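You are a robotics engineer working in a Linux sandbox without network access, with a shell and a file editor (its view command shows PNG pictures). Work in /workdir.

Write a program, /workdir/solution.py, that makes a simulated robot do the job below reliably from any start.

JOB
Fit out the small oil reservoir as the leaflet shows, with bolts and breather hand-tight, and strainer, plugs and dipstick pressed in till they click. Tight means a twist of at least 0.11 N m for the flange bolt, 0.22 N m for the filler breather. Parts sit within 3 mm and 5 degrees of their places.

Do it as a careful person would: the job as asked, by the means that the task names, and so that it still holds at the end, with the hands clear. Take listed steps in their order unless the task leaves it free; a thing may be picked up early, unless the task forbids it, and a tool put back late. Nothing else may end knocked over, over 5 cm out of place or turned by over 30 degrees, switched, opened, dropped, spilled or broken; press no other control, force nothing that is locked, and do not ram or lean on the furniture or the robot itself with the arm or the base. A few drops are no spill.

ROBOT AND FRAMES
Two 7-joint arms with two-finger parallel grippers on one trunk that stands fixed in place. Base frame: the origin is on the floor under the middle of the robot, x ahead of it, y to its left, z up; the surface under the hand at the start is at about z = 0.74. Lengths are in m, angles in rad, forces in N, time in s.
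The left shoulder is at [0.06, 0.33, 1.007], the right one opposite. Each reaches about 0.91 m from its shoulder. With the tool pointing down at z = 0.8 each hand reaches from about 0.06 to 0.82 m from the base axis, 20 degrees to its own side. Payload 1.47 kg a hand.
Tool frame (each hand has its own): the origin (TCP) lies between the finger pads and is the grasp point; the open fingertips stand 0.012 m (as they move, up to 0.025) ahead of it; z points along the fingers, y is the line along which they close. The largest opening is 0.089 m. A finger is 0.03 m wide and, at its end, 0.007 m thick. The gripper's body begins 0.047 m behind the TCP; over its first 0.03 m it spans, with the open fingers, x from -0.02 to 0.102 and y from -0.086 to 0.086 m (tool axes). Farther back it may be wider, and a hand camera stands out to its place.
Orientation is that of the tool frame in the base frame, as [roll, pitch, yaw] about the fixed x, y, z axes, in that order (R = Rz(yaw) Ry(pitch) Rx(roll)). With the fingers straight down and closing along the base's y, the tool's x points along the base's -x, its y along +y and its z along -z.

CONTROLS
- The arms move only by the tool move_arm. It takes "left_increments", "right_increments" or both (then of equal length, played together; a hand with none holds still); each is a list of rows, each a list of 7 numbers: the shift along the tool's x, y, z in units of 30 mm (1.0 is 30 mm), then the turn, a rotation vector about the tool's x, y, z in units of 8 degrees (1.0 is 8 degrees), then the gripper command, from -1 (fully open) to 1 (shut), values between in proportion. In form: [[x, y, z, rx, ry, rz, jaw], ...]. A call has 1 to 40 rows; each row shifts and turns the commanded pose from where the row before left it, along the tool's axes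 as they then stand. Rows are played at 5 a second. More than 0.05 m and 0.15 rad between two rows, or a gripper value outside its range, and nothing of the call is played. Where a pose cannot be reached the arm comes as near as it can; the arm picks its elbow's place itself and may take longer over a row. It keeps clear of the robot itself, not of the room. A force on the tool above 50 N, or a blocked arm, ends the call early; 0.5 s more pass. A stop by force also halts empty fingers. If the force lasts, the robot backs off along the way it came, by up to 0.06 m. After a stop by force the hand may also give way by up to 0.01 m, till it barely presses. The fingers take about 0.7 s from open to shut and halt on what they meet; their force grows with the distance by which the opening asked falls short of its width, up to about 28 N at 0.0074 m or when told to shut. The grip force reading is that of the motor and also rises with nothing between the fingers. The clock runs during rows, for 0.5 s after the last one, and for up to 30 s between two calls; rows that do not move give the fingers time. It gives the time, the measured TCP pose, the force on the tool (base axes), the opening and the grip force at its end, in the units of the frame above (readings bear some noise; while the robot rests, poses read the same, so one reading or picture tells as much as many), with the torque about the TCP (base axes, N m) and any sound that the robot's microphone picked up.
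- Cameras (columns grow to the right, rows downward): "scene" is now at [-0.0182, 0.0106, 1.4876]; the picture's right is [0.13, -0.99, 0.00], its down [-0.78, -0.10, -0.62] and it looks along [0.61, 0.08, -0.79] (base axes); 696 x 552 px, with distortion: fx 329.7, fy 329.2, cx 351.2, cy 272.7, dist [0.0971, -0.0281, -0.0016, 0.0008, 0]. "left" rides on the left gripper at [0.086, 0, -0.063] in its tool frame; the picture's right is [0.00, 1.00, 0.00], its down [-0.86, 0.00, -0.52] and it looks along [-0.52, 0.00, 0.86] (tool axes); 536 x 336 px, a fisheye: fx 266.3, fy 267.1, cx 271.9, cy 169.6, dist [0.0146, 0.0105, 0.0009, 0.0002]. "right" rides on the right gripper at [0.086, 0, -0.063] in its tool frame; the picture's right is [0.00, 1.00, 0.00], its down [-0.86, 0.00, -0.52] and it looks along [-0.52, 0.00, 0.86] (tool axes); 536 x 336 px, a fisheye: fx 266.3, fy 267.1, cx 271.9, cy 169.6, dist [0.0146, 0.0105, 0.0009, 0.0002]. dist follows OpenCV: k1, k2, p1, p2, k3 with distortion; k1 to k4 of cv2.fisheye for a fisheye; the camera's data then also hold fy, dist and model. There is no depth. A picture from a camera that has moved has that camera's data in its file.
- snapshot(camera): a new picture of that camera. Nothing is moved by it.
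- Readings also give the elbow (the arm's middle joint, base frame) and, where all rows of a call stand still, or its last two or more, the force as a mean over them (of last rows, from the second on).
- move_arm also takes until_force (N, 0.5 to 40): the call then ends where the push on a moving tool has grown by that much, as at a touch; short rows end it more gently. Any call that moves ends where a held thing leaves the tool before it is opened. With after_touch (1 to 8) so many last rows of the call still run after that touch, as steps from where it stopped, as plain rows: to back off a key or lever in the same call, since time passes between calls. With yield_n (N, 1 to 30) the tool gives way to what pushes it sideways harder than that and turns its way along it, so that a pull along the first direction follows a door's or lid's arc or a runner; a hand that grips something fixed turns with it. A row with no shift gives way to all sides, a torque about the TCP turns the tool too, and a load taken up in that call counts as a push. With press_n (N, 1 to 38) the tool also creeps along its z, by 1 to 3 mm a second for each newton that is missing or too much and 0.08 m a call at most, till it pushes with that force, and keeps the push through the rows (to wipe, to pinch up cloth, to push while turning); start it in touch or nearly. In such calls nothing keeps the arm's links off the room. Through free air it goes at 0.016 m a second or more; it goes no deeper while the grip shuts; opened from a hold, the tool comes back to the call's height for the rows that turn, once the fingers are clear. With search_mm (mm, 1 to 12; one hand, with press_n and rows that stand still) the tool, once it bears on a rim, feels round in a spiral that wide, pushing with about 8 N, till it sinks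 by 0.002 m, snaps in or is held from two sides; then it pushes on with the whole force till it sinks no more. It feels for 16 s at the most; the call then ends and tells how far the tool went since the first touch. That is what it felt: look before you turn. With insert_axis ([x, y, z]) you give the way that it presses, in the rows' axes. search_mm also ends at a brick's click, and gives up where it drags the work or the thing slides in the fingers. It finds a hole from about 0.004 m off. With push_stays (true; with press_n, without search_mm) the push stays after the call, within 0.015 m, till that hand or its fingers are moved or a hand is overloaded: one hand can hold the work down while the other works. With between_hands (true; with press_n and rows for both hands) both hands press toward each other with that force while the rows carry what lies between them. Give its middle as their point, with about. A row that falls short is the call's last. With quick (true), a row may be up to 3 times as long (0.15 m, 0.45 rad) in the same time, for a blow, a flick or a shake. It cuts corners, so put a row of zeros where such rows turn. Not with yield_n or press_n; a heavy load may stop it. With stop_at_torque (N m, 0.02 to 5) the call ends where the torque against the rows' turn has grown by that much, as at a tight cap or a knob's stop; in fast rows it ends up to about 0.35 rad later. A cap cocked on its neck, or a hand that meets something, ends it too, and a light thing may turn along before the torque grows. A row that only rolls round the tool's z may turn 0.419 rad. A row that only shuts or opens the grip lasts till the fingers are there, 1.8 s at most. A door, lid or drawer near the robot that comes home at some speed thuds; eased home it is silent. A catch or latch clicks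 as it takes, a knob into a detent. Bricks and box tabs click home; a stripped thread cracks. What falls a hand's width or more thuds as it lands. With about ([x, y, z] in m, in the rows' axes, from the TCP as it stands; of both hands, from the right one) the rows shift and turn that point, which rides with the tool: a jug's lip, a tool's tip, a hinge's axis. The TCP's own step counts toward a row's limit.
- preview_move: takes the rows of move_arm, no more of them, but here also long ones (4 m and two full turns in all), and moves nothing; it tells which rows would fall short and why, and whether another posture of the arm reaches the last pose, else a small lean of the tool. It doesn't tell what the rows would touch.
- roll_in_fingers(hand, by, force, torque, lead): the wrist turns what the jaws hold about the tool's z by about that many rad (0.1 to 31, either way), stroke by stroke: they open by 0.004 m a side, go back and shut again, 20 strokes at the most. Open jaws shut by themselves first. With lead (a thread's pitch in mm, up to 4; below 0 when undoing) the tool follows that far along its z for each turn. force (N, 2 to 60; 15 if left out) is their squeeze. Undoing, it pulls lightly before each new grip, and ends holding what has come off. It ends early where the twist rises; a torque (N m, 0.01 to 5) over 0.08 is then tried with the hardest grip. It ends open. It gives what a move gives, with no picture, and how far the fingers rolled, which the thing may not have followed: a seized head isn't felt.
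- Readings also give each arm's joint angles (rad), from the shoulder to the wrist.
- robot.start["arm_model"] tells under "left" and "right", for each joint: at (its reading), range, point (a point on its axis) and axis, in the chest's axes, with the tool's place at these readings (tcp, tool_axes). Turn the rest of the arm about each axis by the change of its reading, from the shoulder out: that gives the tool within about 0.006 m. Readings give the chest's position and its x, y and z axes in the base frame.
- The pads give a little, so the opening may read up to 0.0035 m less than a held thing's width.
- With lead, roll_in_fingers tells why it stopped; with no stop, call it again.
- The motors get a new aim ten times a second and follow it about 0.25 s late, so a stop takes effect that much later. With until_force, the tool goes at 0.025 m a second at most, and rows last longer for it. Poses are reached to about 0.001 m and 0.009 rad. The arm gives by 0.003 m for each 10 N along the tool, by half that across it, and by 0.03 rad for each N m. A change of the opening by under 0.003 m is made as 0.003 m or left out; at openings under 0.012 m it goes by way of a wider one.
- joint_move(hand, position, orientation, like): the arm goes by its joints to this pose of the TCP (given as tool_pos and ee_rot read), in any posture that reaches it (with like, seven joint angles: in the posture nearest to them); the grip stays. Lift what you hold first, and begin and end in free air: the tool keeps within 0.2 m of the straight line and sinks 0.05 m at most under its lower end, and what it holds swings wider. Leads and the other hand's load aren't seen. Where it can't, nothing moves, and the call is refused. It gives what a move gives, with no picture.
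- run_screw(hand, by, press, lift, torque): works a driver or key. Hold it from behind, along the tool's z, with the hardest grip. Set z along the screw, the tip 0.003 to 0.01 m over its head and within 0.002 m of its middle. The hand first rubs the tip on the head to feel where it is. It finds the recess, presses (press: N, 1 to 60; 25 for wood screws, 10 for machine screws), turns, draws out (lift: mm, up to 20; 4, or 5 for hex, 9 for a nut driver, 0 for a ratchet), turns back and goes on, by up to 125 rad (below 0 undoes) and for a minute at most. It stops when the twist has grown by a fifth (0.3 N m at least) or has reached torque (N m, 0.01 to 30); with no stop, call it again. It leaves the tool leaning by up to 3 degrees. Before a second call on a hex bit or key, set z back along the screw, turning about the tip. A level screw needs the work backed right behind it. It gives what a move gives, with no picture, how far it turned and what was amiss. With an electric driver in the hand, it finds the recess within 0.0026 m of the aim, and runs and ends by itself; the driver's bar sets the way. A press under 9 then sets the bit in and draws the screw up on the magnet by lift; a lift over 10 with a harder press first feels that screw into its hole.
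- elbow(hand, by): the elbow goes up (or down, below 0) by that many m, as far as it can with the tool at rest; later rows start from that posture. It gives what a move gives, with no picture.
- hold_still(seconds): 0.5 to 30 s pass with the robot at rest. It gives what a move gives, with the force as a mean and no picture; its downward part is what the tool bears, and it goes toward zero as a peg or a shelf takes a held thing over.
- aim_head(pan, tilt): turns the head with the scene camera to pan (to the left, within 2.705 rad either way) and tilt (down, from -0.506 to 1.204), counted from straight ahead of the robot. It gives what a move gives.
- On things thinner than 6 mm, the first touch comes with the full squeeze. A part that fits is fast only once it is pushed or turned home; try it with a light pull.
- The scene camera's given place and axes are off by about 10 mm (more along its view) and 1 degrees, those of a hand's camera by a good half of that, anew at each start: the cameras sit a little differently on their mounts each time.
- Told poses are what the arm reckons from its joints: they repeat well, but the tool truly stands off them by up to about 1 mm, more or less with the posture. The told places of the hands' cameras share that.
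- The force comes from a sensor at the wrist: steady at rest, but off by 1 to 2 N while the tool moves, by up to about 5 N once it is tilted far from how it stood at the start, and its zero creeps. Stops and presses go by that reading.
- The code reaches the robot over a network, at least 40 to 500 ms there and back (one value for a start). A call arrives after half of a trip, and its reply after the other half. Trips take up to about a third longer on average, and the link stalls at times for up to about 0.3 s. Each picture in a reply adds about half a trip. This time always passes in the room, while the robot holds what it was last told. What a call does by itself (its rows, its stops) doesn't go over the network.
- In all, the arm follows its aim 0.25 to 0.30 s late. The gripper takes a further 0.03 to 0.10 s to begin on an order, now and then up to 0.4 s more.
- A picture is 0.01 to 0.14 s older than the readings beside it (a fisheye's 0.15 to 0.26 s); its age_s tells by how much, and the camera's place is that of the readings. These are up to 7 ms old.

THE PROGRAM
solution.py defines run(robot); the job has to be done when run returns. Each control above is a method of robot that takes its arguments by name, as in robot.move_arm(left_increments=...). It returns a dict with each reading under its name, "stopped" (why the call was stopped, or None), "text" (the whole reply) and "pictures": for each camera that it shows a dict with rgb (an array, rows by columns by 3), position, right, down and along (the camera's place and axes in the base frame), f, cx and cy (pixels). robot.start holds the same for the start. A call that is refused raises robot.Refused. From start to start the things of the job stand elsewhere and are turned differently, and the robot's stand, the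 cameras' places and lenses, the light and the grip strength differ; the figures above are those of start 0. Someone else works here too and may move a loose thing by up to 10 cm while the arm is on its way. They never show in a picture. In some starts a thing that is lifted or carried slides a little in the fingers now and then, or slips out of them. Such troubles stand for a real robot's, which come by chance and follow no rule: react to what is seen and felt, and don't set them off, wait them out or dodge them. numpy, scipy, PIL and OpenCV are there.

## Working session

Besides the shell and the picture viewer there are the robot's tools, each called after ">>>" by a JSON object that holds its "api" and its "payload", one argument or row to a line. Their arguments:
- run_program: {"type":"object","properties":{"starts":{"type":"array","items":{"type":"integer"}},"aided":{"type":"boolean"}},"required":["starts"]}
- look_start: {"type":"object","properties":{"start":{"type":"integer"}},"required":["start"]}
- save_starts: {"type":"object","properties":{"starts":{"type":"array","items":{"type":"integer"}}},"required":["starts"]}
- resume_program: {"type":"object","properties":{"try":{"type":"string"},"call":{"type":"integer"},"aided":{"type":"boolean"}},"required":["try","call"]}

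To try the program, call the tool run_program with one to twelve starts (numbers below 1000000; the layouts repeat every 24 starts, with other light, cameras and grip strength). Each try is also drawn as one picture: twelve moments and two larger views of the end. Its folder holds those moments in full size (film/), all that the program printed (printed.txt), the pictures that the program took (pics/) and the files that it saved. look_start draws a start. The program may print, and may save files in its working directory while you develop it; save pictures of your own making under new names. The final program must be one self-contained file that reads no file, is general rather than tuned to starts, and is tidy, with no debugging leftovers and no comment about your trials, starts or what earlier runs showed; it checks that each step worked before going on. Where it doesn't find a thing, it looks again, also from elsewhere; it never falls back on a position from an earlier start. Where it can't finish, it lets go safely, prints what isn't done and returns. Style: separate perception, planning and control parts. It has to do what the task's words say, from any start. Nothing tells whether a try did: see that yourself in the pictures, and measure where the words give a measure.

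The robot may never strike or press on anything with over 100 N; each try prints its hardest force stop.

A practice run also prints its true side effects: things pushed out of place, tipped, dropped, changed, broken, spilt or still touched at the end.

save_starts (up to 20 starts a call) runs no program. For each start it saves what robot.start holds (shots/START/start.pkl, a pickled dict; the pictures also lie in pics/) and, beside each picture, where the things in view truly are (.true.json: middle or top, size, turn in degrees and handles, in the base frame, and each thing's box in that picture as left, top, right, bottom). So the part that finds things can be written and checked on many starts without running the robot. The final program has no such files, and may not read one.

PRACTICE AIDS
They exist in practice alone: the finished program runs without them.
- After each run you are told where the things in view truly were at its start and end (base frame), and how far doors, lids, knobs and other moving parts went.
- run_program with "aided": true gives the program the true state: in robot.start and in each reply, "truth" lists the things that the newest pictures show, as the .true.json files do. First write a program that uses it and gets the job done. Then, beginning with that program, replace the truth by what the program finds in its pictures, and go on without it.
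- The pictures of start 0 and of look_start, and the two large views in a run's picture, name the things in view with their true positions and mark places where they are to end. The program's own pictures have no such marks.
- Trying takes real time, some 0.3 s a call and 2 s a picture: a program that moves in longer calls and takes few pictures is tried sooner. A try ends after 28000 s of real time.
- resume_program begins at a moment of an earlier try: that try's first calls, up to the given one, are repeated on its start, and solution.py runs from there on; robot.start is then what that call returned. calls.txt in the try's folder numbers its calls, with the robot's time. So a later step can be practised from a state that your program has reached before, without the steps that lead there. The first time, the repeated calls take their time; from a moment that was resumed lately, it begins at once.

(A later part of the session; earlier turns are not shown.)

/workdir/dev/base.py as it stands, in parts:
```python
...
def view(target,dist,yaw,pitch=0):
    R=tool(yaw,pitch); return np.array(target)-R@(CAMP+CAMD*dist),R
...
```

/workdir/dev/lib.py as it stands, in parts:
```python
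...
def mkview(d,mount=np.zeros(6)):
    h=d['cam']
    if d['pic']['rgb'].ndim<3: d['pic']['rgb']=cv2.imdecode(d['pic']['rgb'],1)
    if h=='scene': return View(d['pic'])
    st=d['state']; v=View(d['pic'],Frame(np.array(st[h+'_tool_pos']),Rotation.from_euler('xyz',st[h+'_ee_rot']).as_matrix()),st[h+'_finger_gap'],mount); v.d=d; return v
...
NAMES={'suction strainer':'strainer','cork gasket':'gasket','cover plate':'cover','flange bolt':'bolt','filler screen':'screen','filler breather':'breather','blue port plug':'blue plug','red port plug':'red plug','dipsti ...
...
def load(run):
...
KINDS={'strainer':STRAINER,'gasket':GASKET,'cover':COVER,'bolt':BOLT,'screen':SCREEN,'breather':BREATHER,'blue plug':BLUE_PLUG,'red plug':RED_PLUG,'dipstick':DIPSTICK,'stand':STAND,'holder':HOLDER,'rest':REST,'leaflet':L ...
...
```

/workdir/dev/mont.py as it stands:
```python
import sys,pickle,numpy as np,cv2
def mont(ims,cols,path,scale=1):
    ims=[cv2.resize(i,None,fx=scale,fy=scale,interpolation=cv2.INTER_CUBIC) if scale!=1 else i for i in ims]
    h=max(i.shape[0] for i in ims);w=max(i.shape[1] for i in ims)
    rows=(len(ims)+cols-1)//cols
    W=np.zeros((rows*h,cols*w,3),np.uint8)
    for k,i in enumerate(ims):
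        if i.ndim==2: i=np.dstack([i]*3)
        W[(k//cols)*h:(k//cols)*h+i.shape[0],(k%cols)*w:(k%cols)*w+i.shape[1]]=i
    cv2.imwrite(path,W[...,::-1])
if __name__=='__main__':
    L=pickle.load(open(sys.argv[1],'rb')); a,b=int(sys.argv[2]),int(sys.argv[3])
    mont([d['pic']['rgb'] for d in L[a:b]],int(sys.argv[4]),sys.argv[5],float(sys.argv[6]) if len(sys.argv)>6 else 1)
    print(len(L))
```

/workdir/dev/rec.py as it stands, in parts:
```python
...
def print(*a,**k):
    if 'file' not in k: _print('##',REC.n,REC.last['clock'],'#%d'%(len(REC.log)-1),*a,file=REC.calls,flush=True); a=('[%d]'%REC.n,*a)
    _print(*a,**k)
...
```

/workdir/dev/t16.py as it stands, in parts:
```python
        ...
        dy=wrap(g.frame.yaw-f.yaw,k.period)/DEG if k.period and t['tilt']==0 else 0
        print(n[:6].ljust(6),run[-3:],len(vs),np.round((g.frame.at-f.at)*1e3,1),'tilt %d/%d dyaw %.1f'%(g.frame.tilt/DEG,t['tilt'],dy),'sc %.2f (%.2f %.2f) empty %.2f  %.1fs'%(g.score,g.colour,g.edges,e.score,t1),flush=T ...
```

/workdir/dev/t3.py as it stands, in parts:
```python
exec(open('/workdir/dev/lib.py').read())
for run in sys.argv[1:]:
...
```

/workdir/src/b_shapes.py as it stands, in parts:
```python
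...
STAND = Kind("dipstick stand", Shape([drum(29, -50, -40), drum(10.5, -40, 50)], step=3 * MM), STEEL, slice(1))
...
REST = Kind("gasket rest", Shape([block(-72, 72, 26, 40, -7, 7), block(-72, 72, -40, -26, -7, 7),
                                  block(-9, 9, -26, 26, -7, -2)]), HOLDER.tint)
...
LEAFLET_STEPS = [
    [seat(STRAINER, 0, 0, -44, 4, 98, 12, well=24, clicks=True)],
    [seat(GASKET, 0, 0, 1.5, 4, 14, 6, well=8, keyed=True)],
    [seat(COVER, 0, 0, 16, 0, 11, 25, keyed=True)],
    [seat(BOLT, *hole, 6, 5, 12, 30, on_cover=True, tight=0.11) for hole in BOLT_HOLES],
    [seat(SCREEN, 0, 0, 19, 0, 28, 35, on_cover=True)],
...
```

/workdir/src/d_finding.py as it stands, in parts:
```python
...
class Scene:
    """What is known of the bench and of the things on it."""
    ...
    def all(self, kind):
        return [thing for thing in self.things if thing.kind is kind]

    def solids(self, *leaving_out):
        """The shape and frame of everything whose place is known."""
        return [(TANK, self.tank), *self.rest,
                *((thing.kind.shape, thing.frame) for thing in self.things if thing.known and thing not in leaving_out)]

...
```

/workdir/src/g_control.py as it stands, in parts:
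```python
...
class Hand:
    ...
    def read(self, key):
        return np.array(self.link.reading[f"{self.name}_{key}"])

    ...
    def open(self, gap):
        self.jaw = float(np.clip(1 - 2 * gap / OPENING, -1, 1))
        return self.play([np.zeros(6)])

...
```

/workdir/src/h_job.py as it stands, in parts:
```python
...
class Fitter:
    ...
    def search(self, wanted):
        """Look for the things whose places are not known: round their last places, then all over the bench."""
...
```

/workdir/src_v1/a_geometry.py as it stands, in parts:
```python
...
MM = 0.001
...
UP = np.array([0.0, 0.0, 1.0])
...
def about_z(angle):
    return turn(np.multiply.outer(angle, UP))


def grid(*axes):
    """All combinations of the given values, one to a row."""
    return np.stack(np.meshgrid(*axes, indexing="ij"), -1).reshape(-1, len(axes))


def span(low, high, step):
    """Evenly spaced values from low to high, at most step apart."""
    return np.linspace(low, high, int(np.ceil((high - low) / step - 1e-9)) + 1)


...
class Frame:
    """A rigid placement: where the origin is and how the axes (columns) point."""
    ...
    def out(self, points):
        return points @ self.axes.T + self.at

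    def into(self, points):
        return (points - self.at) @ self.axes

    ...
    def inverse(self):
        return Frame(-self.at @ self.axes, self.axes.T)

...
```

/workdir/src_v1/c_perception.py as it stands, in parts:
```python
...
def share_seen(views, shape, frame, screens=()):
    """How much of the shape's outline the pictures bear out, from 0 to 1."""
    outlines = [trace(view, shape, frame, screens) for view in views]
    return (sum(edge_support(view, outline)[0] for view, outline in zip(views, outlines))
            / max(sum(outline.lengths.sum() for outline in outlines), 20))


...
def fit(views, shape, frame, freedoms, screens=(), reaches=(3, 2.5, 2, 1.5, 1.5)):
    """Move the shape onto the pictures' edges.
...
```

```bash
cd /workdir && cat >> dev/lib.py <<'E'
def load2(run):
    L=pickle.load(open(run+'/log.pkl','rb')); V=[]
    for i,d in enumerate(L):
        v=mkview(d,d.get('mount',np.zeros(6))); v.d=d; v.tag=d['tag']; v.cam=d['cam']; v.bench_tint=d.get('bench_tint',(0,0)); v.i=i; V.append(v)
    return V
KN={**KINDS,'dipstick stand':STAND}
def scene_at(v):
    sc=Scene(Frame(v.d['tank'][0],about_z(v.d['tank'][1]))); used=[]
    sc.outline=sc.tank.at+np.array([[-.28,-.6,-.136],[.4,-.6,-.136],[.4,.6,-.136],[-.28,.6,-.136]])
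    seats=[s for st in LEAFLET_STEPS for s in st]
    for n,at,ax,known in v.d['things']:
        t=[x for x in sc.all(KN[n]) if x.frame is None][0]; t.frame=Frame(at,ax); t.known=known
        for s in seats:
            if known and s.kind is t.kind and np.linalg.norm(sc.tank.out(s.home)-at)<.006: t.seat=s; t.done=True
    if 'rest' in v.d and v.d['rest']: sc.rest=[(REST.shape,Frame(*v.d['rest']))]
    if v.d.get('outline') is not None: sc.outline=v.d['outline']
    return sc
def truth_near(v,name,at):
    T=[t for t in v.d['truth'] if NAMES.get(t['name'])==name]
    return min(T,key=lambda t:np.linalg.norm(t['centre']-at)) if T else None
E
cat > dev/t19.py <<'E'
exec(open('dev/lib.py').read())
def fih(kind,view,held,screens):
    tool,frame=view.tool,view.tool@held
    x,y,z=tool.axes.T; still=np.zeros(3)
    frame=search([view],kind.shape,[frame],grid(span(-2*MM,9*MM,.5*MM),span(-1,1,1)*(3*MM if kind.radius>.05 else 0))@np.array([-UP,np.cross(y,UP)]),screens)[1]
    fr=np.array([[*np.cross(y,UP)*.7*MM,*still],[*y*.5*MM,*still],[*UP*3*MM,*still],[*still,*y*.01],[*still,*frame.axis*.06]])
    frame=fit([view],kind.shape,frame,fr,screens)
    return tool.inverse()@frame,share_seen([view],kind.shape,frame,screens)
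rows=[]
for run in sorted(glob.glob('runs/021_*')):
    V=load2(run); ref=None
    for v in V:
        if 'held' not in v.d: continue
        n,at,ax=v.d['held']; k=KN[n]; held=Frame(at,ax); sc=scene_at(v)
        t=truth_near(v,n,v.tool.at)
        if t is None: continue
        tr=v.tool.into(np.array(t['centre']))
        est,e=fih(k,v,held,sc.solids())
        if v.tag=='gripped': ref=(v.cam,est.at-at,tr,e); continue
        if ref and ref[0]==v.cam:
            print(run[-3:],v.i,'%-9s'%n,'ref',np.round(ref[1]*1e3,1),'now',np.round((est.at-at)*1e3,1),'diff',np.round((est.at-at-ref[1])*1e3,1),'TRUE slide',np.round((tr-ref[2])*1e3,1),'true-prior',np.round((tr-at)*1e3,1),'%.2f %.2f'%(ref[3],e)); ref=None
E
python3 dev/t19.py 2>&1 | sed 's/  */ /g' | sort -k3,3 -s | awk '{print}' | cut -c1-150
```

```text
123 82 blue plug ref [-0.1 -0.1 1.1] now [-0. -0.2 0.9] diff [ 0.1 -0.2 -0.1] TRUE slide [ 0.3 -0.1 -0.5] true-prior [ 1. 0.9 -1.2] 0.52 0.59
124 78 blue plug ref [-0.7 -0. -0.4] now [-0.6 -0. -1.1] diff [ 0. -0. -0.7] TRUE slide [-0.6 -0.3 -0.5] true-prior [-0.8 -0.4 -1.4] 0.40 0.52
131 84 blue plug ref [-0.5 0.3 1. ] now [-0.2 -0. 0.8] diff [ 0.3 -0.4 -0.2] TRUE slide [ 0.1 -0.5 0.6] true-prior [ 0. -0.1 -1.2] 0.57 0.61
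120 38 bolt ref [-0.4 -0.5 0.3] now [-0.2 0.1 0.6] diff [0.1 0.6 0.3] TRUE slide [-0.3 0.5 0.1] true-prior [-0.6 0.2 1.7] 0.46 0.39
120 44 bolt ref [-0.5 -0.4 0.5] now [ 0.1 -0.3 1.2] diff [0.6 0.1 0.7] TRUE slide [-1. -0.5 1. ] true-prior [-0.4 0.2 1.1] 0.41 0.42
121 40 bolt ref [-0.3 -0.3 0.3] now [-0.2 -0.3 0.5] diff [0.1 0.1 0.2] TRUE slide [-0.4 0.5 0.3] true-prior [ 0.9 0.1 -0.4] 0.35 0.45
121 46 bolt ref [-0.5 0.2 -0.3] now [-0.2 0.1 -0.8] diff [ 0.2 -0.1 -0.5] TRUE slide [-0.7 1. 0.9] true-prior [-1.6 0.8 1.2] 0.53 0.44
121 74 bolt ref [-0.1 0.3 -0.9] now [5.5 0.1 0.1] diff [ 5.6 -0.1 1. ] TRUE slide [-0.8 -0. -1.1] true-prior [ 1.6 -1.3 1.1] 0.38 0.43
122 44 bolt ref [-0.4 -0.4 0.3] now [ 0.3 -0.3 0. ] diff [ 0.7 0.1 -0.2] TRUE slide [-0. 1.1 -0.3] true-prior [ 0.3 1. -0.9] 0.46 0.42
122 50 bolt ref [-0.4 -0.2 -0.1] now [0.2 0.6 2.4] diff [0.6 0.7 2.4] TRUE slide [-0.1 -0.2 3. ] true-prior [ 0.1 -1.3 2. ] 0.44 0.42
122 56 bolt ref [-0.4 0.5 -0. ] now [-0.1 -0.1 -0.2] diff [ 0.3 -0.6 -0.2] TRUE slide [ 0.9 -0.4 0.3] true-prior [ 0.2 0.1 -0.1] 0.43 0.48
123 38 bolt ref [-0.4 -0.4 0.5] now [-0.3 -0.2 0.7] diff [0.1 0.2 0.1] TRUE slide [0.6 0.6 0.5] true-prior [0.7 1.2 0.3] 0.31 0.47
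123 44 bolt ref [-0.4 -0.4 -0.4] now [-0.1 -0.6 0.6] diff [ 0.3 -0.2 1. ] TRUE slide [ 0.4 -0.4 0.8] true-prior [0.7 0.8 0.5] 0.41 0.49
123 50 bolt ref [-0.4 -0.6 -0. ] now [-0.1 -0.3 3.6] diff [0.3 0.2 3.6] TRUE slide [0.6 0.7 3.7] true-prior [0.4 0.9 3.5] 0.35 0.48
123 56 bolt ref [-0.4 -0.5 0.9] now [-0.5 -0.3 1.3] diff [-0.1 0.2 0.4] TRUE slide [ 0.2 -0.2 0.7] true-prior [ 1.3 -0. -0.6] 0.41 0.68
124 38 bolt ref [-0.1 -0.4 1. ] now [-0.3 0.1 1.2] diff [-0.2 0.6 0.3] TRUE slide [-0.2 0.7 0.7] true-prior [0.2 0. 0.8] 0.46 0.43
124 44 bolt ref [-0.5 0.4 -0.1] now [-0.3 -0.6 -0.5] diff [ 0.2 -1. -0.4] TRUE slide [ 0.2 -0.6 0.1] true-prior [ 0. -0.6 0. ] 0.46 0.52
124 50 bolt ref [-0.3 0. 0.7] now [0.1 0.4 1.1] diff [0.4 0.3 0.4] TRUE slide [-0.3 0.8 -0.2] true-prior [-0.3 0.5 -2.2] 0.49 0.36
124 56 bolt ref [-0.8 -0.1 1.8] now [-0.5 0.2 1.1] diff [ 0.4 0.2 -0.8] TRUE slide [0.2 0.3 0.2] true-prior [ 1.5 -0.3 -0.2] 0.35 0.43
125 43 bolt ref [-0. 0.2 -0.7] now [0.2 0.2 1.4] diff [ 0.2 -0. 2.1] TRUE slide [-1.2 -0.1 0.2] true-prior [0.1 0.5 0.2] 0.33 0.48
125 49 bolt ref [-0.1 -0. -0.9] now [-0.1 0.2 0.8] diff [-0. 0.2 1.7] TRUE slide [-0.4 0.4 0.3] true-prior [0. 0.6 0.3] 0.28 0.47
126 38 bolt ref [-0.3 -0.3 -0.6] now [0. 0.4 0.9] diff [0.3 0.7 1.5] TRUE slide [-0.3 1.1 1.8] true-prior [-0.7 0.7 2.2] 0.41 0.44
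126 44 bolt ref [-0.5 0.2 0.2] now [-0.2 -0.3 0.5] diff [ 0.4 -0.5 0.3] TRUE slide [ 0.2 -0.1 0.2] true-prior [-0.6 -0.2 0.2] 0.49 0.47
126 50 bolt ref [-0.2 -0.6 -1.1] now [-0.3 0.3 0.5] diff [-0.1 0.9 1.6] TRUE slide [-0.8 0.9 -0.2] true-prior [-0.5 0.7 0. ] 0.42 0.31
127 41 bolt ref [-0.1 -0.5 0.3] now [0.1 0.1 0.1] diff [ 0.2 0.6 -0.2] TRUE slide [-0.5 0.6 -0. ] true-prior [-0.5 0.4 -0.5] 0.42 0.45
127 50 bolt ref [0.1 0.1 1. ] now [ 0.7 -0.4 1.4] diff [ 0.6 -0.6 0.4] TRUE slide [ 0.9 -0.3 -0.4] true-prior [ 0.6 0. -0.3] 0.45 0.41
127 56 bolt ref [-0.2 0.2 0.7] now [-0.4 -0.3 1. ] diff [-0.2 -0.5 0.3] TRUE slide [0.1 0.7 0.4] true-prior [0.8 0.3 0.3] 0.42 0.45
130 38 bolt ref [-0.3 -0.3 0.8] now [-0.1 -0.2 1.2] diff [0.2 0.2 0.4] TRUE slide [0. 0.2 0.5] true-prior [-0.1 0.5 0.8] 0.47 0.46
130 44 bolt ref [-0.2 -0.1 0.2] now [ 0.2 -0.2 2.1] diff [ 0.4 -0.2 1.9] TRUE slide [-0.1 -0.5 2.1] true-prior [0.7 0. 1.5] 0.46 0.38
130 50 bolt ref [-0.4 0.7 0.2] now [-0.5 0.5 -0.1] diff [-0. -0.2 -0.3] TRUE slide [ 0.7 -0.2 -0.2] true-prior [-0.9 0.2 0.1] 0.40 0.36
130 56 bolt ref [-0.2 -0.1 -0.3] now [-0.5 0.3 3.8] diff [-0.3 0.4 4.1] TRUE slide [0.1 0.6 1.6] true-prior [-0.5 0.4 2.7] 0.44 0.44
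131 38 bolt ref [-0.2 -0. 0.2] now [ 0.1 -0.2 0.4] diff [ 0.4 -0.2 0.2] TRUE slide [0.2 0.1 0.5] true-prior [ 0.4 -0.2 -1.4] 0.39 0.43
131 44 bolt ref [-0.1 0.3 0.6] now [ 0.1 -0.4 2.9] diff [ 0.2 -0.8 2.2] TRUE slide [-0.4 -0. 2.4] true-prior [ 0.2 -0.3 1.1] 0.43 0.43
131 50 bolt ref [ 0.2 0.4 -2.9] now [-0.6 0.4 0.8] diff [-0.8 0.1 3.7] TRUE slide [-0.1 -0.3 1.7] true-prior [-0.8 -0. 0.3] 0.45 0.55
131 60 bolt ref [-0.8 -0.2 0.8] now [-0.8 0.2 0.9] diff [-0. 0.4 0.1] TRUE slide [-1. -0.3 -0.2] true-prior [ 0. 0. -1.] 0.41 0.58
123 71 breather ref [-0.5 0.2 1. ] now [-0.4 -0.5 1. ] diff [ 0.1 -0.7 -0. ] TRUE slide [-0.5 -0.1 -0.2] true-prior [-0.7 0.5 0.4] 0.43 0.41
124 67 breather ref [-0.8 0.1 0.9] now [-0.1 -0.2 -0.5] diff [ 0.7 -0.3 -1.4] TRUE slide [ 0.2 -0.5 0.3] true-prior [ 0.4 -0.5 -0.1] 0.40 0.38
131 71 breather ref [ 0.3 0.2 -0.1] now [ 0.8 0.4 -1. ] diff [ 0.5 0.2 -0.9] TRUE slide [ 0.4 -0.5 0.2] true-prior [ 1.5 -0.2 -1.6] 0.44 0.45
120 33 cover ref [-0.1 -0.1 0.1] now [ 0.5 0.4 -0.3] diff [ 0.6 0.5 -0.5] TRUE slide [0. 0.9 0.3] true-prior [0.2 0.3 1.5] 0.49 0.55
121 33 cover ref [ 0.9 -0.1 -0.9] now [ 0.6 -0.1 -0. ] diff [-0.3 0. 0.9] TRUE slide [0.4 0.6 0.8] true-prior [ 1.5 -0.4 1.3] 0.58 0.49
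122 33 cover ref [-0.2 0.2 -1. ] now [-0.3 0.4 -0.9] diff [-0.1 0.2 0.2] TRUE slide [-0.7 0. -0.1] true-prior [-1.4 -0.3 -0.5] 0.64 0.59
123 33 cover ref [-0.2 0.3 0.2] now [-0.5 0.3 0.6] diff [-0.3 -0.1 0.4] TRUE slide [-1.1 0.8 0.9] true-prior [-0.1 -0.1 1.7] 0.57 0.49
124 33 cover ref [0. 0.1 0.4] now [0.1 0. 0.1] diff [ 0.1 -0.1 -0.3] TRUE slide [-1.1 0.1 -0.8] true-prior [-0.1 -0.1 -0.9] 0.63 0.51
125 33 cover ref [-1.3 0.9 -0.3] now [-1. 0.5 -0.4] diff [ 0.3 -0.4 -0.1] TRUE slide [-1.7 -0.8 0.5] true-prior [-2.1 0.4 1.1] 0.60 0.53
126 33 cover ref [-0.1 0.2 0.1] now [ 0. -0. 0.2] diff [ 0.1 -0.2 0.1] TRUE slide [1.2 0.5 0.4] true-prior [0.7 0.6 1.3] 0.56 0.52
127 33 cover ref [ 0.3 -0.1 0.2] now [ 0.1 0.1 -0.4] diff [-0.2 0.2 -0.6] TRUE slide [ 0.9 0.8 -0.3] true-prior [0.8 0.5 0.8] 0.59 0.55
129 33 cover ref [-0.1 0.1 0.1] now [1. 0.5 6.6] diff [1.1 0.3 6.5] TRUE slide [ 0.7 -0.4 6.4] true-prior [0.7 0. 6.8] 0.59 0.39
130 33 cover ref [-0.5 -0.2 -0.1] now [-0.6 -0.2 -0.4] diff [-0.1 0. -0.3] TRUE slide [ 0.5 -0.2 0.3] true-prior [ 0.1 -0.3 0.7] 0.62 0.57
131 33 cover ref [ 0.3 -0. 0.1] now [-0.3 0.1 0.6] diff [-0.5 0.2 0.5] TRUE slide [-0.4 0.6 0.5] true-prior [-0.7 0.4 1.2] 0.58 0.52
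123 87 dipstick ref [-0.6 -0.1 0.8] now [-0.5 -0.4 0.2] diff [ 0.1 -0.3 -0.6] TRUE slide [ 0.7 -0.3 0.2] true-prior [-0. 0. -0.3] 0.64 0.65
124 83 dipstick ref [ 0.1 -0.2 -0.4] now [-0.1 -0.6 0.3] diff [-0.2 -0.3 0.8] TRUE slide [ 0.8 -0.6 -0.4] true-prior [ 1.3 -0.5 -0.9] 0.61 0.60
131 89 dipstick ref [-0.5 0.1 1.1] now [-0.2 0. 0.6] diff [ 0.3 -0.1 -0.5] TRUE slide [-0.6 0.3 -0.1] true-prior [ 0.5 0.1 -1.3] 0.63 0.65
120 28 gasket ref [-0.2 0.1 -1. ] now [-0.4 -0.1 -1.1] diff [-0.2 -0.2 -0.1] TRUE slide [-0.3 -0.1 0.6] true-prior [-0.9 -1.1 -0.5] 0.66 0.69
121 28 gasket ref [-0.2 -0.7 -0.4] now [-0.2 -0.1 -0.3] diff [0.1 0.6 0.2] TRUE slide [-2.9 0.4 0. ] true-prior [-1. -1. -0.5] 0.58 0.71
122 28 gasket ref [-0.1 0.4 -0.1] now [-0.4 0.5 -0.1] diff [-0.3 0.1 -0. ] TRUE slide [ 0. -0.5 0.6] true-prior [-0.9 -0.3 -0.1] 0.66 0.71
123 28 gasket ref [0.5 0.1 2.5] now [1.2 0.3 0.9] diff [ 0.6 0.2 -1.6] TRUE slide [0. 0. 0.8] true-prior [1.3 1.7 0.6] 0.48 0.67
124 28 gasket ref [ 0.6 -0.2 -0.2] now [0.3 0.1 0.7] diff [-0.4 0.3 0.9] TRUE slide [ 1.6 -0.2 0.4] true-prior [ 1.4 -0.2 -2.5] 0.63 0.65
125 28 gasket ref [ 0. 0.3 -0. ] now [-0.3 0. -0.3] diff [-0.3 -0.3 -0.2] TRUE slide [0.1 0.1 0.6] true-prior [ 0.2 -0.2 -0.3] 0.59 0.77
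126 28 gasket ref [-1.1 -0.3 0.2] now [-0.4 -0.3 2.7] diff [ 0.7 -0.1 2.5] TRUE slide [1.2 0.6 3. ] true-prior [ 1.1 -0.2 2.1] 0.62 0.64
127 28 gasket ref [-0.3 -0.2 -0.3] now [-0.7 -0.1 -0.3] diff [-0.4 0. -0. ] TRUE slide [-0.2 -0.9 -0. ] true-prior [-0.4 -0.8 -0.8] 0.58 0.68
129 28 gasket ref [-0.5 0.6 0.1] now [-0. 0.3 2. ] diff [ 0.4 -0.3 1.9] TRUE slide [0.7 0.1 1.7] true-prior [0.3 0.5 1.4] 0.60 0.66
130 28 gasket ref [-0.9 -0.5 -0.9] now [-1.2 -0.4 -0.8] diff [-0.3 0.1 0. ] TRUE slide [-0. 0.4 0.9] true-prior [-0.1 -0.3 -0.7] 0.61 0.69
131 28 gasket ref [ 0.4 0.6 -0.2] now [0.3 0.5 0.1] diff [-0.2 -0.1 0.3] TRUE slide [-0.3 -0. 0.6] true-prior [-0.1 0.6 -0.4] 0.57 0.64
123 77 red plug ref [-0.4 -0.1 0.2] now [-0.1 0.1 0.1] diff [ 0.3 0.1 -0.1] TRUE slide [-0.4 0.9 0. ] true-prior [ 0.2 0.5 -0.5] 0.60 0.55
124 73 red plug ref [-0.3 -0.2 0.4] now [0.1 0.1 0.4] diff [ 0.4 0.3 -0. ] TRUE slide [0.2 0.7 0.6] true-prior [ 0.6 -0.2 -0.3] 0.53 0.53
131 77 red plug ref [-0.2 0.2 -2. ] now [-0.2 0.3 0.5] diff [-0. 0.1 2.5] TRUE slide [-0.6 0.3 0.5] true-prior [-0.4 0.2 -1.4] 0.48 0.53
123 62 screen ref [-0.5 0. 0.2] now [-0.7 -0.5 0.5] diff [-0.2 -0.5 0.3] TRUE slide [ 0.4 0.5 -0.3] true-prior [ 0.4 0.8 -0.7] 0.58 0.70
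124 62 screen ref [-0.7 -0. 1.2] now [-1.1 0.1 2.3] diff [-0.5 0.2 1.2] TRUE slide [ 0.2 0.6 -0.1] true-prior [-0.2 0.4 -0.5] 0.69 0.65
131 66 screen ref [-0.5 0.2 1.1] now [-0.5 -0.4 2.6] diff [ 0. -0.7 1.5] TRUE slide [ 0.2 -0.3 1.6] true-prior [ 0.5 -0.5 -0.2] 0.53 0.71
120 21 strainer ref [-0.4 0. -0.1] now [-0.3 0.1 -0.2] diff [ 0.1 0.1 -0.1] TRUE slide [-0.6 0.3 -0.2] true-prior [ 0. -0.2 0. ] 0.51 0.51
121 21 strainer ref [-0.2 -0.2 -0.8] now [-1.1 -0.4 -0.4] diff [-0.9 -0.2 0.3] TRUE slide [ 2.4 2.1 -0.8] true-prior [ 0.7 1.1 -0.9] 0.45 0.52
122 21 strainer ref [-0.5 0.4 -0.1] now [-0.7 0.4 0.1] diff [-0.2 -0.1 0.1] TRUE slide [ 0.9 -0.3 -0.3] true-prior [-0.1 -0.1 -1. ] 0.44 0.56
123 21 strainer ref [-0.1 -0.3 0.2] now [-0.3 -0.2 0.2] diff [-0.2 0.1 0.1] TRUE slide [-0.2 -0.2 0. ] true-prior [-0.4 -1.7 -0.6] 0.51 0.51
124 21 strainer ref [-0.7 0.1 -0.1] now [-0.4 0. -0.2] diff [ 0.3 -0.1 -0.1] TRUE slide [-2.4 -0.1 1.2] true-prior [-1.8 0.2 -1.3] 0.44 0.58
125 21 strainer ref [ 0.1 -0.2 0. ] now [-0.6 0.1 0.4] diff [-0.7 0.3 0.4] TRUE slide [-1.3 -0.2 -0.2] true-prior [-0.5 -0.3 -0.2] 0.46 0.55
126 21 strainer ref [-1.3 -0.1 0.4] now [-0.8 -0.1 0. ] diff [ 0.5 0. -0.3] TRUE slide [0.3 0.5 0.3] true-prior [-0.3 -0.1 0.5] 0.48 0.53
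127 21 strainer ref [-0.5 0.2 -0.1] now [-0.9 0.4 0.6] diff [-0.5 0.2 0.7] TRUE slide [-0. 0.5 -0.5] true-prior [ 0.3 0. -0.7] 0.45 0.49
129 21 strainer ref [-0.1 -0.3 0.2] now [ 0.2 -0.3 -0.2] diff [ 0.3 0. -0.4] TRUE slide [ 0.2 -0.4 -0.5] true-prior [ 0.8 -0.3 -0.6] 0.44 0.52
130 21 strainer ref [-0.8 -0.5 0.4] now [-0.9 -0.3 0.1] diff [-0.1 0.2 -0.3] TRUE slide [-0.3 0.5 -0.1] true-prior [-0.5 0.3 -0.3] 0.43 0.51
131 21 strainer ref [-0.7 0.1 0.2] now [-0.2 0.3 0.3] diff [0.5 0.2 0. ] TRUE slide [ 0. 0.5 -0.8] true-prior [ 0.2 0.3 -1.2] 0.51 0.56
```

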